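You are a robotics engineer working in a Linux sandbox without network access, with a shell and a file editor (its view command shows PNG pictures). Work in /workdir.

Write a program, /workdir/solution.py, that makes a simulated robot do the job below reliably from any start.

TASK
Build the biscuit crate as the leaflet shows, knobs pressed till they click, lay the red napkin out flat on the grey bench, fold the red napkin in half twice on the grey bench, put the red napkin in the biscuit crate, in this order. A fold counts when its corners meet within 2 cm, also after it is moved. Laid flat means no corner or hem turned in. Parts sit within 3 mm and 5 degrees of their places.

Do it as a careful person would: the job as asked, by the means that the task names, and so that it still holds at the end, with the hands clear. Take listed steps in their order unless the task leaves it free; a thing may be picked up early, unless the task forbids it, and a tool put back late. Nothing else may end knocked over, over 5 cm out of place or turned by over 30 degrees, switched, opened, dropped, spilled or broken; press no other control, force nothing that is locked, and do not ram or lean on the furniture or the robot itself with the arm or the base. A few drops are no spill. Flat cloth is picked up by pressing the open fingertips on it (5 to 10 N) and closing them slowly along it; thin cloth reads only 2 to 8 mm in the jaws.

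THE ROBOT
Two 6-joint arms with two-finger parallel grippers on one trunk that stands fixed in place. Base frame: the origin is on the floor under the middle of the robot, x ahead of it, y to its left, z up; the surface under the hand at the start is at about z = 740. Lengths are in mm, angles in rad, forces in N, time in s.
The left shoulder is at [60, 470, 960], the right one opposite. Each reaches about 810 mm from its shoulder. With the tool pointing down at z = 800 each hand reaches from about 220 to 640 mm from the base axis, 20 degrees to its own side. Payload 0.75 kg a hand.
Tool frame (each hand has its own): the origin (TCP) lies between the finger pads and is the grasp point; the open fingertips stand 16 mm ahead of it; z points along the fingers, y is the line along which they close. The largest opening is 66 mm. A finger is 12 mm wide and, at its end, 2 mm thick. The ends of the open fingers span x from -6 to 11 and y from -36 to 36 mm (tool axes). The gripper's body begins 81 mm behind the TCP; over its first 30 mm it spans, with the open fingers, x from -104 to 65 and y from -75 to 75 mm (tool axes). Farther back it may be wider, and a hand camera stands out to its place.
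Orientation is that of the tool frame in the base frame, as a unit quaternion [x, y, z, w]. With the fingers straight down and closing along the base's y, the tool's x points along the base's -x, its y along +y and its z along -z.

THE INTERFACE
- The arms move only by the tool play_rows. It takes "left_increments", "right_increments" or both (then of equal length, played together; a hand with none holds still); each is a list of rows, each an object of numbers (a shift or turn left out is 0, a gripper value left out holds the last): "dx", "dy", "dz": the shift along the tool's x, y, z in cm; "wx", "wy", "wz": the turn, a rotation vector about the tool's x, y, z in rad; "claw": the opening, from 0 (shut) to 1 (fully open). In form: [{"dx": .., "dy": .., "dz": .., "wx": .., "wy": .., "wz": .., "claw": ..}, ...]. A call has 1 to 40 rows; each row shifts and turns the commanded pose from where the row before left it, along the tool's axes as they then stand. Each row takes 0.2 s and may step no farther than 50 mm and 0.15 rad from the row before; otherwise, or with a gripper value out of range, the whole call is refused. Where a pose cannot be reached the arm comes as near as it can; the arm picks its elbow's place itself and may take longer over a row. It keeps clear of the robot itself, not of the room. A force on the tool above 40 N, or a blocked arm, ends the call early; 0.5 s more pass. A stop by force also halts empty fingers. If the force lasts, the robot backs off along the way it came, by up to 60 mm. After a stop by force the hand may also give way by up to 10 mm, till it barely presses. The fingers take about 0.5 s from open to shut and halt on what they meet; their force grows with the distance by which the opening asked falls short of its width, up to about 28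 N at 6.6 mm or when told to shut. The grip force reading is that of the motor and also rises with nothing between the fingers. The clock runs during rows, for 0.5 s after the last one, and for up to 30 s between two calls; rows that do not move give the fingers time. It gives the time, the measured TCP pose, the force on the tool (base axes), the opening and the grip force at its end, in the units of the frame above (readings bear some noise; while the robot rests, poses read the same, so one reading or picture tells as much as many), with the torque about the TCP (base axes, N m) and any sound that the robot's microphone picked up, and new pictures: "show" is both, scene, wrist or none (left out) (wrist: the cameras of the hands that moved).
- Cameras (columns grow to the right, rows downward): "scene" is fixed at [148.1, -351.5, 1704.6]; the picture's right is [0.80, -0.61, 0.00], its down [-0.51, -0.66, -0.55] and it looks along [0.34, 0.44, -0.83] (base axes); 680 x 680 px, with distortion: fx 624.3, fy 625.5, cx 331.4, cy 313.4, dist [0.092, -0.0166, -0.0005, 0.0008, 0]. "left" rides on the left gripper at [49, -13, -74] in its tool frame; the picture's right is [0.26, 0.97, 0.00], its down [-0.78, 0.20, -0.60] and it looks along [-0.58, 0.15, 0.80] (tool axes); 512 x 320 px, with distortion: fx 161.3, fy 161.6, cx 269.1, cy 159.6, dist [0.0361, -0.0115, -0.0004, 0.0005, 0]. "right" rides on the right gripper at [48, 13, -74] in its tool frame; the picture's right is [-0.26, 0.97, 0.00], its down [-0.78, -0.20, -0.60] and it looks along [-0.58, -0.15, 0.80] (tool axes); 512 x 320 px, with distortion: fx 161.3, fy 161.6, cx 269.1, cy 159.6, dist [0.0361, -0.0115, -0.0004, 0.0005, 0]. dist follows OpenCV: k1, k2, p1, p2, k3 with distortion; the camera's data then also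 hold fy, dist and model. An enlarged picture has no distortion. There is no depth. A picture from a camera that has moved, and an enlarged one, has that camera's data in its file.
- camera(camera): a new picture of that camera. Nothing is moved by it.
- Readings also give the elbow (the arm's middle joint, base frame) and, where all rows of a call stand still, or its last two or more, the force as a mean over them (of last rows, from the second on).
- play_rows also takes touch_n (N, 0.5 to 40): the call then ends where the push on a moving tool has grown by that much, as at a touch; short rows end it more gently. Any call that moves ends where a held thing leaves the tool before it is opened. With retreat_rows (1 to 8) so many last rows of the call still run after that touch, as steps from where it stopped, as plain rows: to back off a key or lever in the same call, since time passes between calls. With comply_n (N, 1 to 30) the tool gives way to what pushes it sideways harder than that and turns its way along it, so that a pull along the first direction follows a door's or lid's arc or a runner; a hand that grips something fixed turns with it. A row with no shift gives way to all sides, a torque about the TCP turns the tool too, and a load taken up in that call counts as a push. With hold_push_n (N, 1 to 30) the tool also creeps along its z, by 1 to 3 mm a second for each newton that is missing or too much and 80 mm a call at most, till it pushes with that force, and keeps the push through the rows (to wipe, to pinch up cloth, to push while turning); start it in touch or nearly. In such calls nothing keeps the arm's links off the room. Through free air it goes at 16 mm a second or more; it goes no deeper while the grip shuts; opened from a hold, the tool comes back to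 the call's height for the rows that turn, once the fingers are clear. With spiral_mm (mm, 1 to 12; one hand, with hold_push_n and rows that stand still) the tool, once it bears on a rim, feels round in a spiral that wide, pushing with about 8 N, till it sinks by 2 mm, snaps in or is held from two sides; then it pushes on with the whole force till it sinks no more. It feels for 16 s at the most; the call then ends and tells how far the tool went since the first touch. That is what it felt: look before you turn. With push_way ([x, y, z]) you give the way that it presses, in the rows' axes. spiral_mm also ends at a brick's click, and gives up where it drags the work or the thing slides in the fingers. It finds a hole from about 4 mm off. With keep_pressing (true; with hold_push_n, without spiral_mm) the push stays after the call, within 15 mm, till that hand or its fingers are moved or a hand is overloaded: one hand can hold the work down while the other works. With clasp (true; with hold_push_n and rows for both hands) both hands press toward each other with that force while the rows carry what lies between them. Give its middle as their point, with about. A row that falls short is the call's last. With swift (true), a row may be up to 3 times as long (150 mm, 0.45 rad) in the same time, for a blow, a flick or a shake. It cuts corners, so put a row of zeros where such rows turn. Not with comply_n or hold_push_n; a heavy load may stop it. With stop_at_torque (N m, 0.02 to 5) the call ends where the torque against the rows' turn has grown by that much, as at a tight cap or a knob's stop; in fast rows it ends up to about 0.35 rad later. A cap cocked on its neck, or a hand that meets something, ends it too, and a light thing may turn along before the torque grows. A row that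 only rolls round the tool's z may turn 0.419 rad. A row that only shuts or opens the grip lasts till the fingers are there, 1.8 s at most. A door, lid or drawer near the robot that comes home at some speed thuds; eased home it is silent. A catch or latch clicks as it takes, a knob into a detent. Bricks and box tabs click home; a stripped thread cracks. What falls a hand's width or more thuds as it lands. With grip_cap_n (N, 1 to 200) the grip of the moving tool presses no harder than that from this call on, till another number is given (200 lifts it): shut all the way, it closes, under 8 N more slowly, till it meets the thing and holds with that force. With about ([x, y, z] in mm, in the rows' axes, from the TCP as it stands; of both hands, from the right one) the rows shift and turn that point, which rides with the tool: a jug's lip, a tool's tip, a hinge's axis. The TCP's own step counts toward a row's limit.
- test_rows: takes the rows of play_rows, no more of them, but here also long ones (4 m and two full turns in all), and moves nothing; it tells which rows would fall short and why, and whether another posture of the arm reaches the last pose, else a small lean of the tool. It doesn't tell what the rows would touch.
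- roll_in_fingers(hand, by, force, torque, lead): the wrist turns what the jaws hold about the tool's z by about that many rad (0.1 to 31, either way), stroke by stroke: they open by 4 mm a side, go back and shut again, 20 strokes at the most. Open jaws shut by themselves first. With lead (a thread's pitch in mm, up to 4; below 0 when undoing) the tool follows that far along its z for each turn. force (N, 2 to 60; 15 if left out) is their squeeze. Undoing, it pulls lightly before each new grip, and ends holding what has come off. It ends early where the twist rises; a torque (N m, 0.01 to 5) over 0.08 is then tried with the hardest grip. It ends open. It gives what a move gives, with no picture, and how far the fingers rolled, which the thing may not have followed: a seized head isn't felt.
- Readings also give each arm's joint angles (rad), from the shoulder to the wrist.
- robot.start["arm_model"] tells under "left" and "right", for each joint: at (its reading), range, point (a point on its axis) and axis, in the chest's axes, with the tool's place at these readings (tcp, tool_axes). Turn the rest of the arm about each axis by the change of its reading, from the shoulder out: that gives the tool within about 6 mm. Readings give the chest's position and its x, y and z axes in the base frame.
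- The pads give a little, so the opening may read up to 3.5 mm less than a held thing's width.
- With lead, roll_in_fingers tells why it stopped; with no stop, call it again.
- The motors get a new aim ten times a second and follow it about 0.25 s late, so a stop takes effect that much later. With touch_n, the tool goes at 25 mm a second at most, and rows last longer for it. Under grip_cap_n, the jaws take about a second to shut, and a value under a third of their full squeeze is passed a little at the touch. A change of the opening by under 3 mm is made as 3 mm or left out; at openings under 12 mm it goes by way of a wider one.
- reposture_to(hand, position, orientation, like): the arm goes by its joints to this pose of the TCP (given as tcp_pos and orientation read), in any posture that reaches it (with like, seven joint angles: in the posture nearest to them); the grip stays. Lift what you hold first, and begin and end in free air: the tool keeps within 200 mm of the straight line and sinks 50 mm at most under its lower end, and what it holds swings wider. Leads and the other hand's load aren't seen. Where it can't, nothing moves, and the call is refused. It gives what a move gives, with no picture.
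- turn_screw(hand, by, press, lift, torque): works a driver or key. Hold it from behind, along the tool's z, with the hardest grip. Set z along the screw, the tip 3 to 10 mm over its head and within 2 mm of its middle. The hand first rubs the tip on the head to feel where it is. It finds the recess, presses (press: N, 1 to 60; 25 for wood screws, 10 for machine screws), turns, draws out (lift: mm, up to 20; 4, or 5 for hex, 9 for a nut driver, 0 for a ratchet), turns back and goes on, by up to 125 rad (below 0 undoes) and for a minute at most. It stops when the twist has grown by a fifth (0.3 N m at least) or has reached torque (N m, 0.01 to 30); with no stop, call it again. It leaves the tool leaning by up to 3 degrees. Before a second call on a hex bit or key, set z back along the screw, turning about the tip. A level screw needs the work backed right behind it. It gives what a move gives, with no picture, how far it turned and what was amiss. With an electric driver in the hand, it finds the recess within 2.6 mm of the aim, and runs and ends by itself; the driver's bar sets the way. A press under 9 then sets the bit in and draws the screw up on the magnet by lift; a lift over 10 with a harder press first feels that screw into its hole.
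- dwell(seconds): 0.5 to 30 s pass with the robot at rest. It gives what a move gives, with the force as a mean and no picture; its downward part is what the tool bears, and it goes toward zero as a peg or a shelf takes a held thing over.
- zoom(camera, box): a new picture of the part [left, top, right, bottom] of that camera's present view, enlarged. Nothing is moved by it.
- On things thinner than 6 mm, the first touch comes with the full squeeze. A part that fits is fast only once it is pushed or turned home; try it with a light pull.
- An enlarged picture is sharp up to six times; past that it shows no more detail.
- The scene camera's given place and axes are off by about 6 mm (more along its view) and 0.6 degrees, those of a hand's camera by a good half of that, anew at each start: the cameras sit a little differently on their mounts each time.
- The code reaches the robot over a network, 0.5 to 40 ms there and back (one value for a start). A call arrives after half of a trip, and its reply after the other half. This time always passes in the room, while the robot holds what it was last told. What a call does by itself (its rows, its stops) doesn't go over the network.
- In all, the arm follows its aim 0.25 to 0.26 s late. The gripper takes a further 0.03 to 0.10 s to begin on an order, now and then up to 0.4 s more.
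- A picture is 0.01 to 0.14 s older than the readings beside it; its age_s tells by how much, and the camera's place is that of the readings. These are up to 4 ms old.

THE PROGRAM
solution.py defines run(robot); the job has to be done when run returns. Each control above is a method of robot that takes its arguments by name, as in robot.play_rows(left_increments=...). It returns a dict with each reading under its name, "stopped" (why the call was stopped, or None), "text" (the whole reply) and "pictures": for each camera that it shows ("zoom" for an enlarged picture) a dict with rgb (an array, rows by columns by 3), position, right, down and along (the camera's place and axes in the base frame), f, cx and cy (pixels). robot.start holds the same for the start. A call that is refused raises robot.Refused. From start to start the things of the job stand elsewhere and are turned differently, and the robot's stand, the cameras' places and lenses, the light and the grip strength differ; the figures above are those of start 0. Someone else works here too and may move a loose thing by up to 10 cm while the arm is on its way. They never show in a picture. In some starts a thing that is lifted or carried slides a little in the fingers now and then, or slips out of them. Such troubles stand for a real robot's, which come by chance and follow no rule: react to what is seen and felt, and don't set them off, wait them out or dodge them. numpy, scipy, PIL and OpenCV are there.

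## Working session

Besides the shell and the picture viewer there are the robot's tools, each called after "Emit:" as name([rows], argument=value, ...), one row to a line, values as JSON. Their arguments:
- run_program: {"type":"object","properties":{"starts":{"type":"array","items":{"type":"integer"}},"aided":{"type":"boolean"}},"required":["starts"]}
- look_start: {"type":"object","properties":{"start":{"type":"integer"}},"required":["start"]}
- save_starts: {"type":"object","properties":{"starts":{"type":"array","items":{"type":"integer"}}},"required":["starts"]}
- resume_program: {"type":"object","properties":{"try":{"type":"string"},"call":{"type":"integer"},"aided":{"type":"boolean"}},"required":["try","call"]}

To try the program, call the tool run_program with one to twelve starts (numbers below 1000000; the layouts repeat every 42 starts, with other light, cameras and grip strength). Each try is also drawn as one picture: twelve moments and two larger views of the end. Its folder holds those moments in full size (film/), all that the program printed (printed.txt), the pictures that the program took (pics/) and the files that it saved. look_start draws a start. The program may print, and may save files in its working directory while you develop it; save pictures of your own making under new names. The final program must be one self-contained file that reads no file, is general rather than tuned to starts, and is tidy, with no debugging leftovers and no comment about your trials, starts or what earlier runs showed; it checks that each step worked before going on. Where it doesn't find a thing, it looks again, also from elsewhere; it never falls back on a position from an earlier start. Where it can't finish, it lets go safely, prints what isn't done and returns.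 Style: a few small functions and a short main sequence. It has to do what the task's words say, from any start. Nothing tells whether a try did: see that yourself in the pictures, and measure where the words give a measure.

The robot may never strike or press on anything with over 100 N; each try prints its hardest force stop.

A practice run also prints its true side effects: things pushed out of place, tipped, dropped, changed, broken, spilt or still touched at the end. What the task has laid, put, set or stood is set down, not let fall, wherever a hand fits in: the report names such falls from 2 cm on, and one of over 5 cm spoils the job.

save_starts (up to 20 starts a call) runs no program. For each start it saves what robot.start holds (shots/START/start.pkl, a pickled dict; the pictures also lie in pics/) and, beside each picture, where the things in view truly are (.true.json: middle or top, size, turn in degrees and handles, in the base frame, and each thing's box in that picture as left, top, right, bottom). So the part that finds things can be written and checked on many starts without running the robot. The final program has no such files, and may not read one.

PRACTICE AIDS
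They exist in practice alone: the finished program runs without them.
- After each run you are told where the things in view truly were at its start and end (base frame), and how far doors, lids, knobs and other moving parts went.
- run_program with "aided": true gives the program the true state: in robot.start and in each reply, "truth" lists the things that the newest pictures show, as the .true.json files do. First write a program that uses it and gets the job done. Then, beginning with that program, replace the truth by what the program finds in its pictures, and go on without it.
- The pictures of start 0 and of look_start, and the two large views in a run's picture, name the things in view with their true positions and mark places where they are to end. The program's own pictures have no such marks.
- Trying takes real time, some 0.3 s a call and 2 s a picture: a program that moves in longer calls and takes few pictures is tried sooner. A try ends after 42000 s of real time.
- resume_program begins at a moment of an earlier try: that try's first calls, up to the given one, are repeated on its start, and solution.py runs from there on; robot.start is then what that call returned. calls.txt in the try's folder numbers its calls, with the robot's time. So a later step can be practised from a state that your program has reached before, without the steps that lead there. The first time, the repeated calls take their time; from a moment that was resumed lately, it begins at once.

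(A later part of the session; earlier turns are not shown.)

Emit:
run_program(starts=[84,85,86,87,91,93,96,97,100,101,103,104], aided=true)

```text
start 84: the program ran to its end; ended at 2619 s after 1679 calls; force stops 0; side effects: none; picture: runs/166_start84/film.png
truly, at the start (base frame, mm): crate base middle [485.0, 131.0, 779.0], turned -85.0 degrees; green fir side middle [483.0, 437.0, 773.0], turned 2.0 degrees; red star side middle [484.0, 402.0, 773.0], turned 2.0 degrees; cream arched side middle [485.0, 367.0, 784.0], turned 2.0 degrees; green fir side middle [486.0, 333.0, 773.0], turned 2.0 degrees; handle rail middle [481.0, 518.0, 781.0], turned 2.0 degrees; handle rail middle [482.0, 475.0, 781.0], turned 2.0 degrees; red corner knob middle [265.0, 328.0, 751.0], turned 56.0 degrees; red corner knob middle [301.0, 440.0, 759.0], turned 31.0 degrees; red corner knob middle [288.0, 263.0, 751.0], turned -155.0 degrees; red corner knob middle [348.0, 335.0, 759.0], turned -107.0 degrees; red napkin middle [483.0, -229.0, 757.0], its own corners [[441.0, -255.0, 740.0], [388.0, -229.0, 757.0], [434.0, -199.0, 771.0], [572.0, -304.0, 741.0]], 25% lying open; grey bench top [645.0, 30.0, 740.0], turned 90.0 degrees; biscuit crate top [485.0, 131.0, 749.0], turned -85.0 degrees; crate parts board middle [459.0, 422.0, 750.0], turned -88.0 degrees
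truly, at the end (base frame, mm): crate base middle [628.0, -370.0, 779.0], turned -91.0 degrees; green fir side middle [625.0, -485.0, 775.0], turned 179.0 degrees; red star side middle [513.0, -369.0, 775.0], turned -91.0 degrees; cream arched side middle [743.0, -372.0, 786.0], turned 89.0 degrees; green fir side middle [630.0, -255.0, 775.0], turned -1.0 degrees; handle rail middle [625.0, -486.0, 822.0], turned 179.0 degrees; handle rail middle [631.0, -256.0, 822.0], turned -1.0 degrees; red corner knob middle [745.0, -258.0, 823.0], turned -165.0 degrees; red corner knob middle [515.0, -253.0, 823.0], turned -85.0 degrees; red corner knob middle [741.0, -487.0, 823.0], turned 97.0 degrees; red corner knob middle [511.0, -483.0, 823.0], turned 139.0 degrees; red napkin middle [641.0, -376.0, 756.0], its own corners [[718.0, -454.0, 755.0], [716.0, -446.0, 754.0], [724.0, -452.0, 753.0], [696.0, -459.0, 762.0]], 24% lying open; grey bench top [645.0, 30.0, 740.0], turned 90.0 degrees; biscuit crate top [628.0, -370.0, 749.0], turned -91.0 degrees; crate parts board middle [459.0, 422.0, 750.0], turned -88.0 degrees
Not done: the napkin is not seen to lie neatly folded in the crate.

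start 85: the program ran to its end; ended at 2714 s after 1764 calls; force stops 3, the hardest at 48 N; side effects: none; picture: runs/166_start85/film.png
truly, at the start (base frame, mm): crate base middle [428.0, 26.0, 779.0], turned -88.0 degrees; green fir side middle [484.0, 419.0, 773.0], turned 4.0 degrees; red star side middle [487.0, 384.0, 773.0], turned 4.0 degrees; cream arched side middle [490.0, 350.0, 784.0], turned 4.0 degrees; green fir side middle [492.0, 315.0, 773.0], turned 4.0 degrees; handle rail middle [478.0, 500.0, 781.0], turned 4.0 degrees; handle rail middle [482.0, 457.0, 781.0], turned 4.0 degrees; red corner knob middle [303.0, 522.0, 751.0], turned 95.0 degrees; red corner knob middle [303.0, 435.0, 759.0], turned 140.0 degrees; red corner knob middle [284.0, 374.0, 751.0], turned 58.0 degrees; red corner knob middle [369.0, 271.0, 752.0], turned -51.0 degrees; red napkin middle [483.0, -229.0, 757.0], its own corners [[441.0, -255.0, 740.0], [388.0, -229.0, 757.0], [434.0, -199.0, 771.0], [572.0, -304.0, 741.0]], 25% lying open; grey bench top [645.0, 30.0, 740.0], turned 90.0 degrees; biscuit crate top [428.0, 26.0, 749.0], turned -88.0 degrees; crate parts board middle [461.0, 403.0, 750.0], turned -86.0 degrees
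truly, at the end (base frame, mm): crate base middle [391.0, -390.0, 779.0], turned -91.0 degrees; green fir side middle [390.0, -505.0, 775.0], turned 180.0 degrees; red star side middle [276.0, -389.0, 775.0], turned -91.0 degrees; cream arched side middle [506.0, -391.0, 786.0], turned -91.0 degrees; green fir side middle [392.0, -274.0, 775.0], turned -1.0 degrees; handle rail middle [390.0, -505.0, 822.0], turned 179.0 degrees; handle rail middle [392.0, -274.0, 822.0], turned -1.0 degrees; red corner knob middle [507.0, -276.0, 823.0], turned 12.0 degrees; red corner knob middle [505.0, -506.0, 823.0], turned 164.0 degrees; red corner knob middle [275.0, -504.0, 823.0], turned 36.0 degrees; red corner knob middle [277.0, -274.0, 823.0], turned -172.0 degrees; red napkin middle [503.0, 27.0, 743.0], its own corners [[569.0, 159.0, 750.0], [383.0, 211.0, 752.0], [320.0, -113.0, 741.0], [595.0, -115.0, 753.0]], 83% lying open; grey bench top [645.0, 30.0, 740.0], turned 90.0 degrees; crate parts board middle [461.0, 402.0, 750.0], turned -86.0 degrees
Not done: the napkin is not laid flat.

start 86: the program ran to its end; ended at 2535 s after 1657 calls; force stops 0; side effects: none; picture: runs/166_start86/film.png
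truly, at the start (base frame, mm): crate base middle [460.0, 90.0, 779.0], turned -100.0 degrees; green fir side middle [475.0, 405.0, 773.0], turned 0.0 degrees; red star side middle [475.0, 370.0, 773.0], turned 0.0 degrees; cream arched side middle [475.0, 335.0, 784.0], turned 0.0 degrees; green fir side middle [475.0, 300.0, 773.0], turned 0.0 degrees; handle rail middle [475.0, 486.0, 781.0], turned 0.0 degrees; handle rail middle [475.0, 443.0, 781.0], turned 0.0 degrees; red corner knob middle [286.0, 512.0, 751.0], turned 104.0 degrees; red corner knob middle [305.0, 383.0, 759.0], turned 51.0 degrees; red corner knob middle [274.0, 318.0, 751.0], turned -160.0 degrees; red corner knob middle [280.0, 243.0, 751.0], turned -152.0 degrees; red napkin middle [483.0, -229.0, 757.0], its own corners [[441.0, -255.0, 740.0], [388.0, -229.0, 757.0], [434.0, -199.0, 771.0], [572.0, -304.0, 741.0]], 25% lying open; grey bench top [645.0, 30.0, 740.0], turned 90.0 degrees; biscuit crate top [460.0, 90.0, 749.0], turned -100.0 degrees; crate parts board middle [450.0, 390.0, 750.0], turned -90.0 degrees
truly, at the end (base frame, mm): crate base middle [388.0, -400.0, 779.0], turned -92.0 degrees; green fir side middle [384.0, -515.0, 775.0], turned 178.0 degrees; red star side middle [273.0, -396.0, 775.0], turned -92.0 degrees; cream arched side middle [503.0, -405.0, 786.0], turned 88.0 degrees; green fir side middle [393.0, -285.0, 775.0], turned -2.0 degrees; handle rail middle [384.0, -515.0, 822.0], turned 178.0 degrees; handle rail middle [393.0, -285.0, 821.0], turned -2.0 degrees; red corner knob middle [508.0, -290.0, 823.0], turned 148.0 degrees; red corner knob middle [269.0, -510.0, 823.0], turned 36.0 degrees; red corner knob middle [498.0, -519.0, 823.0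], turned 4.0 degrees; red corner knob middle [278.0, -280.0, 823.0], turned -126.0 degrees; red napkin middle [545.0, -14.0, 746.0], its own corners [[629.0, -79.0, 741.0], [604.0, -81.0, 760.0], [619.0, -96.0, 741.0], [608.0, -95.0, 742.0]], 26% lying open; grey bench top [645.0, 30.0, 740.0], turned 90.0 degrees; biscuit crate top [388.0, -400.0, 749.0], turned -92.0 degrees; crate parts board middle [450.0, 390.0, 750.0], turned -90.0 degrees
stowed [1770.3, 1223]
Not done: the napkin's corners do not meet.

start 87: the program ran to its end; ended at 2516 s after 1646 calls; force stops 1, the hardest at 40 N; side effects: none; picture: runs/166_start87/film.png
truly, at the start (base frame, mm): crate base middle [493.0, 64.0, 779.0], turned -78.0 degrees; green fir side middle [475.0, 405.0, 773.0], turned 0.0 degrees; red star side middle [475.0, 370.0, 773.0], turned 0.0 degrees; cream arched side middle [475.0, 335.0, 784.0], turned 0.0 degrees; green fir side middle [475.0, 300.0, 773.0], turned 0.0 degrees; handle rail middle [475.0, 486.0, 781.0], turned 0.0 degrees; handle rail middle [475.0, 443.0, 781.0], turned 0.0 degrees; red corner knob middle [303.0, 489.0, 759.0], turned -78.0 degrees; red corner knob middle [277.0, 421.0, 752.0], turned 149.0 degrees; red corner knob middle [320.0, 347.0, 759.0], turned -102.0 degrees; red corner knob middle [268.0, 248.0, 750.0], turned -119.0 degrees; red napkin middle [428.0, -245.0, 756.0], its own corners [[388.0, -284.0, 741.0], [329.0, -239.0, 754.0], [415.0, -145.0, 741.0], [532.0, -329.0, 741.0]], 35% lying open; grey bench top [645.0, 30.0, 740.0], turned 90.0 degrees; biscuit crate top [493.0, 64.0, 749.0], turned -78.0 degrees; crate parts board middle [450.0, 390.0, 750.0], turned -90.0 degrees
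truly, at the end (base frame, mm): crate base middle [378.0, -397.0, 779.0], turned -93.0 degrees; green fir side middle [373.0, -512.0, 775.0], turned 177.0 degrees; red star side middle [264.0, -392.0, 775.0], turned -93.0 degrees; cream arched side middle [493.0, -402.0, 786.0], turned 87.0 degrees; green fir side middle [385.0, -282.0, 775.0], turned -3.0 degrees; handle rail middle [373.0, -512.0, 821.0], turned 177.0 degrees; handle rail middle [384.0, -283.0, 822.0], turned -3.0 degrees; red corner knob middle [269.0, -277.0, 823.0], turned 87.0 degrees; red corner knob middle [499.0, -288.0, 823.0], turned 122.0 degrees; red corner knob middle [488.0, -517.0, 823.0], turned 146.0 degrees; red corner knob middle [258.0, -506.0, 823.0], turned -81.0 degrees; red napkin middle [549.0, -10.0, 745.0], its own corners [[605.0, -93.0, 741.0], [627.0, -82.0, 762.0], [643.0, -84.0, 747.0], [595.0, -94.0, 750.0]], 26% lying open; grey bench top [645.0, 30.0, 740.0], turned 90.0 degrees; biscuit crate top [378.0, -397.0, 749.0], turned -93.0 degrees; crate parts board middle [453.0, 390.0, 750.0], turned -90.0 degrees
Not done: the napkin's corners do not meet.

start 91: the program ran to its end; ended at 2677 s after 1774 calls; force stops 4, the hardest at 54 N; side effects: none; picture: runs/166_start91/film.png
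truly, at the start (base frame, mm): crate base middle [476.0, 62.0, 779.0], turned -84.0 degrees; green fir side middle [499.0, 402.0, 773.0], turned -2.0 degrees; red star side middle [498.0, 367.0, 773.0], turned -2.0 degrees; cream arched side middle [497.0, 332.0, 784.0], turned -2.0 degrees; green fir side middle [496.0, 297.0, 773.0], turned -2.0 degrees; handle rail middle [501.0, 483.0, 781.0], turned -2.0 degrees; handle rail middle [500.0, 440.0, 781.0], turned -2.0 degrees; red corner knob middle [362.0, 207.0, 751.0], turned -113.0 degrees; red corner knob middle [282.0, 258.0, 751.0], turned -77.0 degrees; red corner knob middle [343.0, 455.0, 759.0], turned 124.0 degrees; red corner knob middle [320.0, 407.0, 759.0], turned 24.0 degrees; red napkin middle [425.0, -206.0, 754.0], its own corners [[397.0, -251.0, 741.0], [331.0, -202.0, 741.0], [399.0, -81.0, 747.0], [529.0, -259.0, 743.0]], 35% lying open; grey bench top [645.0, 30.0, 740.0], turned 90.0 degrees; biscuit crate top [476.0, 62.0, 749.0], turned -84.0 degrees; crate parts board middle [473.0, 387.0, 750.0], turned -92.0 degrees
truly, at the end (base frame, mm): crate base middle [379.0, -398.0, 779.0], turned -92.0 degrees; green fir side middle [375.0, -513.0, 775.0], turned 178.0 degrees; red star side middle [264.0, -394.0, 775.0], turned -92.0 degrees; cream arched side middle [494.0, -403.0, 786.0], turned -92.0 degrees; green fir side middle [383.0, -283.0, 775.0], turned -2.0 degrees; handle rail middle [376.0, -513.0, 822.0], turned 178.0 degrees; handle rail middle [383.0, -284.0, 822.0], turned -2.0 degrees; red corner knob middle [490.0, -517.0, 823.0], turned 129.0 degrees; red corner knob middle [268.0, -280.0, 823.0], turned -127.0 degrees; red corner knob middle [498.0, -287.0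, 823.0], turned 70.0 degrees; red corner knob middle [260.0, -509.0, 823.0], turned 81.0 degrees; red napkin middle [444.0, -1.0, 741.0], its own corners [[281.0, -166.0, 741.0], [608.0, -162.0, 757.0], [615.0, 163.0, 745.0], [287.0, 161.0, 749.0]], 99% lying open; grey bench top [645.0, 30.0, 740.0], turned 90.0 degrees; biscuit crate top [379.0, -398.0, 749.0], turned -92.0 degrees; crate parts board middle [473.0, 388.0, 750.0], turned -92.0 degrees
Not done: the napkin is not laid flat.

start 93: the program ran to its end; ended at 2794 s after 1693 calls; force stops 4, the hardest at 51 N; side effects: none; picture: runs/166_start93/film.png
truly, at the start (base frame, mm): crate base middle [463.0, 80.0, 779.0], turned -98.0 degrees; green fir side middle [472.0, 408.0, 773.0], turned -3.0 degrees; red star side middle [470.0, 373.0, 773.0], turned -3.0 degrees; cream arched side middle [469.0, 338.0, 784.0], turned -3.0 degrees; green fir side middle [467.0, 303.0, 773.0], turned -3.0 degrees; handle rail middle [477.0, 488.0, 781.0], turned -3.0 degrees; handle rail middle [474.0, 446.0, 781.0], turned -3.0 degrees; red corner knob middle [267.0, 470.0, 751.0], turned -178.0 degrees; red corner knob middle [308.0, 428.0, 762.0], turned -93.0 degrees; red corner knob middle [290.0, 338.0, 759.0], turned -26.0 degrees; red corner knob middle [316.0, 277.0, 751.0], turned -80.0 degrees; red napkin middle [483.0, -229.0, 757.0], its own corners [[442.0, -255.0, 740.0], [388.0, -229.0, 757.0], [435.0, -199.0, 771.0], [572.0, -304.0, 741.0]], 25% lying open; grey bench top [645.0, 30.0, 740.0], turned 90.0 degrees; crate parts board middle [447.0, 394.0, 750.0], turned -93.0 degrees
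truly, at the end (base frame, mm): crate base middle [385.0, -402.0, 779.0], turned -93.0 degrees; green fir side middle [472.0, 408.0, 773.0], turned -3.0 degrees; red star side middle [470.0, 373.0, 773.0], turned -3.0 degrees; cream arched side middle [494.0, -366.0, 753.0], turned 125.0 degrees; green fir side middle [467.0, 303.0, 773.0], turned -3.0 degrees; handle rail middle [477.0, 488.0, 781.0], turned -3.0 degrees; handle rail middle [474.0, 446.0, 781.0], turned -3.0 degrees; red corner knob middle [267.0, 470.0, 751.0], turned -178.0 degrees; red corner knob middle [308.0, 428.0, 762.0], turned -93.0 degrees; red corner knob middle [290.0, 338.0, 759.0], turned -26.0 degrees; red corner knob middle [316.0, 277.0, 751.0], turned -80.0 degrees; red napkin middle [486.0, 138.0, 747.0], its own corners [[604.0, 268.0, 741.0], [623.0, 148.0, 741.0], [288.0, 174.0, 741.0], [502.0, 192.0, 749.0]], 36% lying open; grey bench top [645.0, 30.0, 740.0], turned 90.0 degrees; biscuit crate top [385.0, -402.0, 749.0], turned -93.0 degrees; crate parts board middle [447.0, 394.0, 750.0], turned -93.0 degrees
BUILD FAILED a side or a rail has fallen over
Not done: the napkin is not laid flat.

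start 96: the program ran to its end; ended at 2938 s after 1929 calls; force stops 4, the hardest at 49 N; side effects: none; picture: runs/166_start96/film.png
truly, at the start (base frame, mm): crate base middle [414.0, 117.0, 779.0], turned -93.0 degrees; green fir side middle [499.0, 408.0, 773.0], turned -5.0 degrees; red star side middle [496.0, 373.0, 773.0], turned -5.0 degrees; cream arched side middle [493.0, 338.0, 784.0], turned -5.0 degrees; green fir side middle [490.0, 303.0, 773.0], turned -5.0 degrees; handle rail middle [507.0, 489.0, 781.0], turned -5.0 degrees; handle rail middle [503.0, 446.0, 781.0], turned -5.0 degrees; red corner knob middle [275.0, 500.0, 751.0], turned -144.0 degrees; red corner knob middle [355.0, 409.0, 759.0], turned -101.0 degrees; red corner knob middle [279.0, 346.0, 751.0], turned 164.0 degrees; red corner knob middle [286.0, 293.0, 751.0], turned 69.0 degrees; red napkin middle [432.0, -273.0, 758.0], its own corners [[386.0, -296.0, 741.0], [393.0, -211.0, 791.0], [382.0, -202.0, 776.0], [509.0, -366.0, 741.0]], 25% lying open; grey bench top [645.0, 30.0, 740.0], turned 90.0 degrees; biscuit crate top [414.0, 117.0, 749.0], turned -93.0 degrees; crate parts board middle [473.0, 395.0, 750.0], turned -95.0 degrees
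truly, at the end (base frame, mm): crate base middle [637.0, -373.0, 779.0], turned -91.0 degrees; green fir side middle [634.0, -488.0, 775.0], turned 179.0 degrees; red star side middle [522.0, -371.0, 775.0], turned -91.0 degrees; cream arched side middle [752.0, -375.0, 786.0], turned 89.0 degrees; green fir side middle [640.0, -258.0, 775.0], turned -1.0 degrees; handle rail middle [633.0, -488.0, 822.0], turned 179.0 degrees; handle rail middle [640.0, -258.0, 822.0], turned -1.0 degrees; red corner knob middle [755.0, -261.0, 823.0], turned 119.0 degrees; red corner knob middle [525.0, -255.0, 823.0], turned -172.0 degrees; red corner knob middle [519.0, -485.0, 823.0], turned 53.0 degrees; red corner knob middle [749.0, -491.0, 823.0], turned 91.0 degrees; red napkin middle [631.0, -384.0, 758.0], its own corners [[698.0, -463.0, 759.0], [706.0, -451.0, 753.0], [704.0, -453.0, 755.0], [706.0, -455.0, 755.0]], 23% lying open; grey bench top [645.0, 30.0, 740.0], turned 90.0 degrees; biscuit crate top [637.0, -373.0, 749.0], turned -91.0 degrees; crate parts board middle [473.0, 395.0, 750.0], turned -95.0 degrees
Not done: the napkin is not seen to lie neatly folded in the crate.

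start 97: the program ran to its end; ended at 2718 s after 1640 calls; force stops 0; side effects: none; picture: runs/166_start97/film.png
truly, at the start (base frame, mm): crate base middle [464.0, 87.0, 779.0], turned -101.0 degrees; green fir side middle [499.0, 437.0, 773.0], turned 0.0 degrees; red star side middle [499.0, 402.0, 773.0], turned 0.0 degrees; cream arched side middle [499.0, 367.0, 784.0], turned 0.0 degrees; green fir side middle [500.0, 332.0, 773.0], turned 0.0 degrees; handle rail middle [499.0, 518.0, 781.0], turned 0.0 degrees; handle rail middle [499.0, 475.0, 781.0], turned 0.0 degrees; red corner knob middle [296.0, 506.0, 751.0], turned -63.0 degrees; red corner knob middle [282.0, 429.0, 751.0], turned -5.0 degrees; red corner knob middle [377.0, 285.0, 751.0], turned -68.0 degrees; red corner knob middle [286.0, 331.0, 751.0], turned 159.0 degrees; red napkin middle [483.0, -229.0, 757.0], its own corners [[441.0, -255.0, 740.0], [388.0, -229.0, 757.0], [434.0, -199.0, 771.0], [572.0, -304.0, 741.0]], 25% lying open; grey bench top [645.0, 30.0, 740.0], turned 90.0 degrees; biscuit crate top [464.0, 87.0, 749.0], turned -101.0 degrees; crate parts board middle [474.0, 422.0, 750.0], turned -90.0 degrees
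truly, at the end (base frame, mm): crate base middle [375.0, -402.0, 779.0], turned -93.0 degrees; green fir side middle [369.0, -516.0, 775.0], turned 177.0 degrees; red star side middle [260.0, -395.0, 775.0], turned -93.0 degrees; cream arched side middle [490.0, -407.0, 786.0], turned 87.0 degrees; green fir side middle [382.0, -287.0, 775.0], turned -3.0 degrees; handle rail middle [369.0, -517.0, 822.0], turned 177.0 degrees; handle rail middle [381.0, -287.0, 822.0], turned -3.0 degrees; red corner knob middle [484.0, -523.0, 823.0], turned 114.0 degrees; red corner knob middle [496.0, -293.0, 823.0], turned 67.0 degrees; red corner knob middle [266.0, -281.0, 823.0], turned -54.0 degrees; red corner knob middle [254.0, -510.0, 823.0], turned 22.0 degrees; red napkin middle [524.0, 28.0, 745.0], its own corners [[552.0, 126.0, 765.0], [495.0, 108.0, 761.0], [324.0, -47.0, 741.0], [625.0, -162.0, 765.0]], 63% lying open; grey bench top [645.0, 30.0, 740.0], turned 90.0 degrees; biscuit crate top [375.0, -402.0, 749.0], turned -93.0 degrees; crate parts board middle [474.0, 422.0, 750.0], turned -90.0 degrees
Not done: the napkin is not laid flat.

start 100: the program ran to its end; ended at 2685 s after 1683 calls; force stops 0; side effects: none; picture: runs/166_start100/film.png
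truly, at the start (base frame, mm): crate base middle [457.0, 93.0, 779.0], turned -81.0 degrees; green fir side middle [475.0, 405.0, 773.0], turned 0.0 degrees; red star side middle [475.0, 370.0, 773.0], turned 0.0 degrees; cream arched side middle [475.0, 335.0, 784.0], turned 0.0 degrees; green fir side middle [475.0, 300.0, 773.0], turned 0.0 degrees; handle rail middle [475.0, 486.0, 781.0], turned 0.0 degrees; handle rail middle [475.0, 443.0, 781.0], turned 0.0 degrees; red corner knob middle [265.0, 424.0, 751.0], turned -172.0 degrees; red corner knob middle [291.0, 515.0, 751.0], turned -15.0 degrees; red corner knob middle [339.0, 390.0, 759.0], turned -54.0 degrees; red corner knob middle [300.0, 259.0, 754.0], turned -113.0 degrees; red napkin middle [443.0, -265.0, 761.0], its own corners [[398.0, -286.0, 741.0], [368.0, -266.0, 769.0], [448.0, -151.0, 741.0], [533.0, -303.0, 741.0]], 29% lying open; grey bench top [645.0, 30.0, 740.0], turned 90.0 degrees; biscuit crate top [457.0, 93.0, 749.0], turned -81.0 degrees; crate parts board middle [450.0, 390.0, 750.0], turned -90.0 degrees
truly, at the end (base frame, mm): crate base middle [382.0, -402.0, 779.0], turned -92.0 degrees; green fir side middle [378.0, -516.0, 775.0], turned 178.0 degrees; red star side middle [267.0, -398.0, 775.0], turned -92.0 degrees; cream arched side middle [497.0, -406.0, 786.0], turned 88.0 degrees; green fir side middle [385.0, -286.0, 775.0], turned -2.0 degrees; handle rail middle [379.0, -517.0, 822.0], turned 178.0 degrees; handle rail middle [386.0, -286.0, 822.0], turned -2.0 degrees; red corner knob middle [264.0, -513.0, 823.0], turned -62.0 degrees; red corner knob middle [501.0, -290.0, 823.0], turned 126.0 degrees; red corner knob middle [494.0, -520.0, 823.0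], turned 106.0 degrees; red corner knob middle [271.0, -283.0, 823.0], turned -80.0 degrees; red napkin middle [490.0, 14.0, 743.0], its own corners [[600.0, -136.0, 775.0], [331.0, -142.0, 749.0], [343.0, 190.0, 741.0], [663.0, 151.0, 745.0]], 87% lying open; grey bench top [645.0, 30.0, 740.0], turned 90.0 degrees; crate parts board middle [450.0, 389.0, 750.0], turned -90.0 degrees
Not done: the napkin is not laid flat.

start 101: the program ran to its end; ended at 2712 s after 1756 calls; force stops 2, the hardest at 53 N; side effects: none; picture: runs/166_start101/film.png
truly, at the start (base frame, mm): crate base middle [476.0, 106.0, 779.0], turned -83.0 degrees; green fir side middle [475.0, 405.0, 773.0], turned 0.0 degrees; red star side middle [475.0, 370.0, 773.0], turned 0.0 degrees; cream arched side middle [475.0, 335.0, 784.0], turned 0.0 degrees; green fir side middle [475.0, 300.0, 773.0], turned 0.0 degrees; handle rail middle [475.0, 486.0, 781.0], turned 0.0 degrees; handle rail middle [475.0, 443.0, 781.0], turned 0.0 degrees; red corner knob middle [310.0, 324.0, 759.0], turned -47.0 degrees; red corner knob middle [304.0, 262.0, 751.0], turned -62.0 degrees; red corner knob middle [273.0, 356.0, 751.0], turned -155.0 degrees; red corner knob middle [270.0, 420.0, 751.0], turned 171.0 degrees; red napkin middle [434.0, -216.0, 756.0], its own corners [[388.0, -244.0, 741.0], [343.0, -169.0, 750.0], [408.0, -83.0, 741.0], [542.0, -309.0, 741.0]], 35% lying open; biscuit crate top [476.0, 106.0, 749.0], turned -83.0 degrees; crate parts board middle [450.0, 390.0, 750.0], turned -90.0 degrees
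truly, at the end (base frame, mm): crate base middle [377.0, -402.0, 779.0], turned -94.0 degrees; green fir side middle [370.0, -517.0, 775.0], turned 176.0 degrees; red star side middle [263.0, -395.0, 775.0], turned -94.0 degrees; cream arched side middle [492.0, -409.0, 786.0], turned 86.0 degrees; green fir side middle [386.0, -287.0, 775.0], turned -4.0 degrees; handle rail middle [370.0, -517.0, 822.0], turned 176.0 degrees; handle rail middle [385.0, -287.0, 822.0], turned -4.0 degrees; red corner knob middle [270.0, -280.0, 823.0], turned -100.0 degrees; red corner knob middle [255.0, -509.0, 823.0], turned 31.0 degrees; red corner knob middle [485.0, -524.0, 823.0], turned 36.0 degrees; red corner knob middle [499.0, -295.0, 823.0], turned 168.0 degrees; red napkin middle [495.0, -6.0, 743.0], its own corners [[335.0, 122.0, 741.0], [605.0, 108.0, 750.0], [571.0, -158.0, 764.0], [356.0, -176.0, 741.0]], 75% lying open; grey bench top [645.0, 30.0, 740.0], turned 90.0 degrees; biscuit crate top [377.0, -402.0, 749.0], turned -94.0 degrees; crate parts board middle [450.0, 389.0, 750.0], turned -90.0 degrees
Not done: the napkin is not laid flat.

start 103: the program ran to its end; ended at 2669 s after 1611 calls; force stops 3, the hardest at 49 N; side effects: none; picture: runs/166_start103/film.png
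truly, at the start (base frame, mm): crate base middle [437.0, 102.0, 779.0], turned -106.0 degrees; green fir side middle [475.0, 405.0, 773.0], turned 0.0 degrees; red star side middle [475.0, 370.0, 773.0], turned 0.0 degrees; cream arched side middle [475.0, 335.0, 784.0], turned 0.0 degrees; green fir side middle [475.0, 300.0, 773.0], turned 0.0 degrees; handle rail middle [475.0, 486.0, 781.0], turned 0.0 degrees; handle rail middle [475.0, 443.0, 781.0], turned 0.0 degrees; red corner knob middle [299.0, 479.0, 759.0], turned -13.0 degrees; red corner knob middle [261.0, 425.0, 751.0], turned 164.0 degrees; red corner knob middle [310.0, 363.0, 762.0], turned -90.0 degrees; red corner knob middle [254.0, 345.0, 750.0], turned -25.0 degrees; red napkin middle [420.0, -253.0, 758.0], its own corners [[373.0, -277.0, 741.0], [326.0, -198.0, 741.0], [430.0, -179.0, 741.0], [474.0, -373.0, 742.0]], 29% lying open; grey bench top [645.0, 30.0, 740.0], turned 90.0 degrees; biscuit crate top [437.0, 102.0, 749.0], turned -106.0 degrees; crate parts board middle [450.0, 390.0, 750.0], turned -90.0 degrees
truly, at the end (base frame, mm): crate base middle [375.0, -404.0, 779.0], turned -94.0 degrees; green fir side middle [367.0, -519.0, 775.0], turned 176.0 degrees; red star side middle [261.0, -397.0, 775.0], turned -94.0 degrees; cream arched side middle [490.0, -413.0, 786.0], turned 86.0 degrees; green fir side middle [384.0, -289.0, 775.0], turned -4.0 degrees; handle rail middle [367.0, -519.0, 822.0], turned 176.0 degrees; handle rail middle [384.0, -289.0, 822.0], turned -4.0 degrees; red corner knob middle [482.0, -527.0, 823.0], turned 117.0 degrees; red corner knob middle [252.0, -511.0, 823.0], turned 156.0 degrees; red corner knob middle [269.0, -281.0,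 823.0], turned -119.0 degrees; red corner knob middle [498.0, -297.0, 823.0], turned -128.0 degrees; red napkin middle [467.0, -20.0, 742.0], its own corners [[335.0, -211.0, 741.0], [577.0, -115.0, 743.0], [609.0, 107.0, 745.0], [284.0, 56.0, 741.0]], 86% lying open; grey bench top [645.0, 30.0, 740.0], turned 90.0 degrees; crate parts board middle [449.0, 390.0, 750.0], turned -90.0 degrees
Not done: the napkin is not laid flat.

start 104: the program ran to its end; ended at 2706 s after 1799 calls; force stops 6, the hardest at 45 N; side effects: none; picture: runs/166_start104/film.png
truly, at the start (base frame, mm): crate base middle [463.0, 97.0, 779.0], turned -90.0 degrees; green fir side middle [472.0, 402.0, 773.0], turned 0.0 degrees; red star side middle [473.0, 367.0, 773.0], turned 0.0 degrees; cream arched side middle [473.0, 332.0, 784.0], turned 0.0 degrees; green fir side middle [473.0, 297.0, 773.0], turned 0.0 degrees; handle rail middle [472.0, 483.0, 781.0], turned 0.0 degrees; handle rail middle [472.0, 440.0, 781.0], turned 0.0 degrees; red corner knob middle [310.0, 520.0, 751.0], turned 24.0 degrees; red corner knob middle [291.0, 256.0, 751.0], turned -85.0 degrees; red corner knob middle [277.0, 328.0, 754.0], turned -136.0 degrees; red corner knob middle [336.0, 393.0, 759.0], turned 11.0 degrees; red napkin middle [483.0, -229.0, 757.0], its own corners [[441.0, -255.0, 740.0], [388.0, -229.0, 757.0], [434.0, -199.0, 771.0], [572.0, -304.0, 741.0]], 25% lying open; grey bench top [645.0, 30.0, 740.0], turned 90.0 degrees; biscuit crate top [463.0, 97.0, 749.0], turned -90.0 degrees; crate parts board middle [447.0, 387.0, 750.0], turned -90.0 degrees
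truly, at the end (base frame, mm): crate base middle [375.0, -396.0, 779.0], turned -93.0 degrees; green fir side middle [368.0, -510.0, 775.0], turned 177.0 degrees; red star side middle [261.0, -389.0, 775.0], turned -93.0 degrees; cream arched side middle [490.0, -401.0, 786.0], turned 87.0 degrees; green fir side middle [382.0, -281.0, 775.0], turned -3.0 degrees; handle rail middle [368.0, -510.0, 822.0], turned 177.0 degrees; handle rail middle [382.0, -281.0, 822.0], turned -3.0 degrees; red corner knob middle [254.0, -504.0, 823.0], turned 29.0 degrees; red corner knob middle [483.0, -517.0, 823.0], turned 122.0 degrees; red corner knob middle [267.0, -274.0, 823.0], turned -76.0 degrees; red corner knob middle [571.0, -224.0, 750.0], turned 91.0 degrees; red napkin middle [478.0, 5.0, 742.0], its own corners [[298.0, -148.0, 741.0], [626.0, -148.0, 741.0], [654.0, 137.0, 769.0], [339.0, 183.0, 741.0]], 94% lying open; grey bench top [645.0, 30.0, 740.0], turned 90.0 degrees; crate parts board middle [450.0, 387.0, 750.0], turned -90.0 degrees
Not done: a knob is on its peg but was not heard to click.
Not done: the napkin is not laid flat.
```

```bash
cd /workdir; cat tmp/ov.py; python3 tmp/ov.py 166
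```

```text
import sys,glob,re
for d in sorted(glob.glob('runs/%s_*'%sys.argv[1])):
    out=[]; last=None
    for l in open(d+'/log.txt'):
        m=re.match(r'\s*(\d+) #(\d+)\s+(.*)',l)
        if not m: continue
        t,c,s=m.groups()
        if s.startswith('CHECKPOINT') and s.split()[1] in('room','flat'): out.append('\n  %s#%s %s'%(t,c,s.split()[1]))
        elif s.startswith('gaps'):
            tag=s.split()[1]; g=sorted(eval(s[s.index('['):]))
            if tag in('laid2','laid4','patted','in','stroked') and tag!=last: out.append('%s=%d'%(tag,g[1] if tag=='laid2' else g[-1]))
            last=tag
        elif re.match('RETRY|FAILED|BUILD|STOWED',s): out.append('[%s %s]'%(t,s.replace('RETRY stow_napkin','R').replace('the napkin','')))
    print(d,' '.join(out))
runs/166_start100 
  679#598 room 
  937#732 flat laid2=12 laid4=40 [1074 R 's corners do not meet] 
  1654#1119 flat laid2=12 laid4=21 patted=21 laid4=21 in=21 patted=20 stroked=20 [2021 R  is not seen to lie neatly folded in the crate] [2675 R  is not laid flat] [2675 FAILED  is not laid flat]
runs/166_start101 [131 RETRY <lambda> a side or a rail is not where it was] [145 RETRY <lambda> a side or a rail is not where it was] [270 RETRY <lambda> a side or a rail is not where it was] [324 RETRY <lambda> a side or a rail is not where it was] [372 RETRY <lambda> a side or a rail is not where it was] 
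  795#693 room 
  1772#1237 flat laid2=11 laid4=9 [1922 R  is not neatly folded] [2702 R  is not laid flat] [2702 FAILED  is not laid flat]
runs/166_start103 
  689#609 room [2660 R  is not laid flat] [2660 FAILED  is not laid flat]
runs/166_start104 
  1163#966 room 
  1480#1129 flat laid2=4 laid4=23 patted=16 laid4=16 in=15 patted=17 stroked=17 [1826 R  is not seen to lie neatly folded in the crate] [2696 R  is not laid flat] [2696 FAILED  is not laid flat]
runs/166_start84 
  695#617 room 
  962#750 flat laid2=10 laid4=25 patted=20 laid4=20 in=28 patted=20 stroked=20 [1338 R  is not seen to lie neatly folded in the crate] [1347 R the right arm cannot reach [ 656. -387.  769.]] 
  1937#1293 flat laid2=19 [1990 R  is not neatly folded] 
  2263#1459 flat laid2=14 laid4=26 patted=26 laid4=26 in=32 patted=30 stroked=30 [2613 R  is not seen to lie neatly folded in the crate] [2613 FAILED  is not seen to lie neatly folded in the crate]
runs/166_start85 
  687#618 room 
  1244#904 flat laid2=6 laid4=27 patted=17 laid4=17 in=28 patted=17 stroked=17 [1566 R  is not seen to lie neatly folded in the crate] 
  2046#1373 flat laid2=12 laid4=26 patted=17 laid4=17 in=31 patted=30 stroked=30 [2372 R  is not seen to lie neatly folded in the crate] [2704 R  is not laid flat] [2704 FAILED  is not laid flat]
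runs/166_start86 
  694#615 room 
  844#692 flat laid2=28 [897 R  is not neatly folded] 
  1379#980 flat laid2=12 laid4=16 patted=12 laid4=12 in=16 patted=17 stroked=17 [1770 STOWED] [1770 R once more] 
  2364#1543 flat laid2=22 laid4=31 [2531 R 's corners do not meet] [2531 FAILED 's corners do not meet]
runs/166_start87 [242 RETRY <lambda> a part has slipped out of the fingers] [911 RETRY make_room the crate does not come to where it is needed] 
  933#780 room 
  1132#884 flat laid2=23 laid4=51 [1284 R 's corners do not meet] 
  2361#1542 flat laid2=17 laid4=49 [2512 R 's corners do not meet] [2512 FAILED 's corners do not meet]
runs/166_start91 
  862#755 room 
  1322#991 flat laid2=10 laid4=40 patted=38 laid4=38 in=34 patted=33 stroked=33 [1708 R  is not seen to lie neatly folded in the crate] 
  2145#1477 flat laid2=7 laid4=28 [2294 R 's corners do not meet] [2668 R  is not laid flat] [2668 FAILED  is not laid flat]
runs/166_start93 [171 RETRY <lambda> the left arm cannot reach [517.  68. 849.]] [190 RETRY <lambda> a side or a rail has fallen over] [203 RETRY <lambda> a side or a rail has fallen over] [216 RETRY <lambda> a side or a rail has fallen over] [216 BUILD FAILED a side or a rail has fallen over] 
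  280#278 room [2785 R  is not laid flat] [2785 FAILED  is not laid flat]
runs/166_start96 
  881#766 room 
  1628#1147 flat 
  1765#1228 flat laid2=7 laid4=15 patted=15 laid4=15 in=25 patted=23 stroked=23 [2154 R  is not seen to lie neatly folded in the crate] 
  2593#1713 flat laid2=8 laid4=18 patted=15 laid4=15 in=20 patted=16 stroked=16 [2933 R  is not seen to lie neatly folded in the crate] [2933 FAILED  is not seen to lie neatly folded in the crate]
runs/166_start97 
  690#604 room 
  1408#955 flat laid2=26 [1497 R  is not neatly folded] [2709 R  is not laid flat] [2709 FAILED  is not laid flat]
```

```bash
cd /workdir; cat tmp/lf.py; for s in 103 93 97; do echo == $s; python3 tmp/lf.py runs/166_start$s | cut -c1-220; done
```

```text
import sys,re
for l in open(sys.argv[1]+'/log.txt'):
    m=re.match(r'\s*(\d+) #(\d+)\s+(.*)',l)
    if not m: continue
    t,c,s=m.groups()
    if s.startswith('NAP round') or s.startswith('NAP smooth'):
        C=eval(s[s.index('['):s.index(']]')+2]); print('\n%s#%s %s %s z%s'%(t,c,s.split()[1],s.split()[-2],[p[2]-740 for p in C]),end=' ')
    elif s.startswith('take hem'): print('HEM',s.split()[2],s.split()[3],re.search(r'\) (\(-?1, -?1\))',s).group(1) if 'None' not in s else '',end=' ')
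    elif s.startswith('KITE'): print('K%d'%float(s.split()[1]),end=' ')
    elif s.startswith('lay out'): print('LAY',s.split()[2],end=' ')
    elif s.startswith('squares'): print('sq',s.split()[1],end=' ')
    elif s.startswith('flat:'): print(s[6:],end=' ')
    elif s.startswith('CHECKPOINT flat') or 'RETRY' in s: print('**',s[:40],end=' ')
print()
== 103

696#615 round 0.21 z[2, 1, 1, 26] K277 K342 LAY 300 K359 LAY 300 LAY 269.00 
1022#770 round 0.59 z[31, 1, 1, 20] HEM inf False  
1027#774 round 0.59 z[31, 1, 1, 20] HEM inf False  
1033#778 round 0.59 z[31, 1, 1, 20] HEM inf False  
1038#782 round 0.59 z[31, 1, 1, 20] HEM inf False  
1043#786 round 0.59 z[31, 1, 1, 20] HEM inf False  
1049#790 round 0.59 z[31, 1, 1, 20] K334 K450 LAY 300 LAY 269.00 
1258#890 round 0.34 z[1, 12, 21, 17] K319 K311 K300 K274 K331 K298 K259 
1679#1092 round 0.28 z[1, 32, 2, 1] K305 K329 K350 LAY 300 LAY 269.00 
1951#1222 round 0.98 z[14, 1, 6, 2] sq 64 ripple 10.58 missing 6.30 short -2.75 
1990#1246 smooth 0.98 z[14, 1, 4, 2] sq 64 ripple 10.36 missing 6.30 short -3.22 HEM 2.33 True (-1, -1) LAY 269.00 
2056#1278 round 0.98 z[2, 12, 1, 4] sq 64 ripple 10.33 missing 6.00 short 0.12 
2092#1300 smooth 0.98 z[1, 13, 1, 4] sq 64 ripple 9.58 missing 6.00 short -2.86 HEM 5.06 False (-1, 1) 
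2139#1328 round 0.96 z[1, 12, 3, 5] sq 64 ripple 8.30 missing 6.00 short 1.69 
2175#1350 smooth 0.98 z[1, 12, 1, 5] sq 64 ripple 8.68 missing 6.00 short -1.35 HEM 4.28 True (1, 1) 
2221#1378 round 0.97 z[1, 13, 1, 5] sq 64 ripple 7.77 missing 6.00 short -0.50 
2257#1400 smooth 0.98 z[1, 13, 1, 5] sq 64 ripple 7.98 missing 6.00 short -0.67 HEM 5.20 False (-1, 1) LAY 230.97 
2322#1435 round 0.96 z[9, 1, 8, 17] sq 62 
2358#1457 smooth 0.98 z[9, 1, 5, 1] sq 64 ripple 10.46 missing 7.50 short -1.48 HEM 2.09 True (-1, 1) LAY 269.00 
2416#1486 round 0.98 z[1, 11, 2, 11] sq 64 ripple 12.10 missing 7.50 short -2.99 
2452#1508 smooth 1.00 z[1, 11, 1, 20] sq 64 ripple 10.07 missing 6.00 short -4.27 
2514#1539 round 0.25 z[1, 4, 1, 13] K359 LAY 282.46 LAY 269.00 ** RETRY stow_napkin the napkin is not laid 
== 93
** RETRY <lambda> the left arm cannot reach ** RETRY <lambda> a side or a rail has fall ** RETRY <lambda> a side or a rail has fall ** RETRY <lambda> a side or a rail has fall 
287#284 round 0.24 z[1, 53, 9, 4] K221 K337 LAY 281.27 LAY 269.00 
552#415 round 0.76 z[1, 1, 2, 12] HEM 1.80 True (-1, -1) LAY 269.00 
631#461 round 0.95 z[1, 1, 9, 25] HEM 5.70 False (1, 1) LAY 224.94 
712#509 round 0.98 z[5, 5, 2, 9] HEM 0.44 True (1, 1) LAY 269.00 
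792#556 round 1.00 z[1, 1, 8, 1] HEM 2.34 True (1, 1) LAY 269.00 
871#601 round 0.99 z[7, 17, 3, 4] sq 64 ripple 11.94 missing 13.50 short 2.46 
927#639 smooth 0.99 z[4, 11, 3, 5] sq 63 HEM 1.70 True (1, 1) LAY 269.00 
1005#685 round 1.00 z[1, 1, 5, 1] K369 LAY 300 LAY 269.00 
1190#779 round 0.86 z[2, 1, 9, 1] HEM 7.29 False (-1, 1) 
1252#820 round 0.85 z[4, 1, 9, 1] HEM inf False (-1, 1) 
1278#840 round 0.85 z[4, 1, 9, 1] HEM inf False (-1, 1) 
1303#860 round 0.85 z[4, 1, 9, 1] HEM inf False (-1, 1) 
1328#880 round 0.85 z[4, 1, 9, 1] HEM inf False (-1, 1) 
1354#900 round 0.85 z[4, 1, 9, 1] K388 K397 LAY 300 LAY 269.00 
1543#992 round 0.70 z[1, 16, 1, 4] HEM 3.26 True (-1, 1) LAY 269.00 
1622#1038 round 0.99 z[8, 9, 1, 26] HEM 2.60 True (1, 1) 
1683#1079 round 0.95 z[5, 11, 4, 24] HEM 2.08 True (-1, 1) LAY 269.00 
1760#1124 round 0.95 z[1, 1, 6, 1] HEM 0.77 True (-1, 1) 
1831#1169 round 0.97 z[1, 1, 3, 1] HEM 2.01 True (1, 1) 
1902#1213 round 0.98 z[1, 1, 1, 1] K346 LAY 269.00 
2025#1276 round 0.93 z[1, 1, 12, 1] HEM 5.52 True (-1, 1) LAY 269.00 
2112#1324 round 0.96 z[1, 1, 9, 1] HEM 4.94 True (-1, 1) LAY 269.00 
2189#1369 round 0.96 z[1, 1, 8, 1] HEM 1.77 True (-1, -1) LAY 269.00 
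2268#1415 round 0.98 z[4, 11, 2, 10] HEM 2.19 True (-1, 1) 
2334#1458 round 0.97 z[2, 11, 9, 10] HEM 2.50 True (1, 1) 
2393#1499 round 0.98 z[2, 14, 7, 10] K361 LAY 287.65 LAY 269.00 
2549#1574 round 0.64 z[4, 1, 38, 2] HEM 4.47 True (-1, 1) LAY 269.00 
2609#1604 round 0.51 z[1, 13, -18, 1] K411 K411 LAY 300 LAY 269.00 ** RETRY stow_napkin the napkin is not laid 
== 97

702#614 round 0.22 z[1, 15, 77, 6] K342 LAY 268.88 LAY 269.00 
901#710 round 0.59 z[26, 18, 1, 1] K384 LAY 300 LAY 269.00 
1088#801 round 0.45 z[-44, 32, 36, 1] K238 K340 LAY 300 LAY 269.00 
1302#901 round 0.65 z[1, 17, 12, 12] HEM 5.51 False (-1, 1) LAY 176.99 
1368#933 round 0.96 z[8, 18, 1, 19] sq 64 ripple 12.01 missing 5.40 short 3.64 
1408#955 smooth 0.98 z[7, 17, 1, 13] sq 64 ripple 10.39 missing 3.30 short -2.04 ** CHECKPOINT flat ** RETRY stow_napkin the napkin is not neat 
1511#1017 round 0.51 z[1, 18, 2, 1] K225 K334 K388 LAY 300 LAY 269.00 
1819#1160 round 0.52 z[5, 1, 4, 2] K369 LAY 300 LAY 269.00 
1967#1230 round 0.48 z[42, 4, 3, 6] K361 LAY 300 LAY 269.00 
2123#1307 round 0.69 z[12, 1, 47, 1] HEM 7.87 False (-1, 1) LAY 186.74 
2188#1342 round 0.83 z[17, 18, 19, 6] HEM 3.15 True (-1, -1) LAY 269.00 
2254#1376 round 0.90 z[13, 20, 1, 13] sq 63 
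2295#1402 smooth 0.92 z[4, 20, 4, 13] sq 63 HEM 4.79 True (1, 1) 
2344#1431 round 0.93 z[5, 20, 5, 13] sq 63 
2385#1457 smooth 0.94 z[4, 20, 4, 11] sq 63 HEM 4.43 True (1, 1) 
2434#1486 round 0.95 z[6, 20, 3, 20] sq 63 
2476#1512 smooth 0.94 z[4, 20, 3, 14] sq 63 HEM 4.40 True (1, 1) 
2525#1542 round 0.94 z[5, 20, 7, 17] sq 63 
2567#1568 smooth 0.94 z[5, 20, 6, 12] sq 63 K383 LAY 300 LAY 269.00 ** RETRY stow_napkin the napkin is not laid 
```

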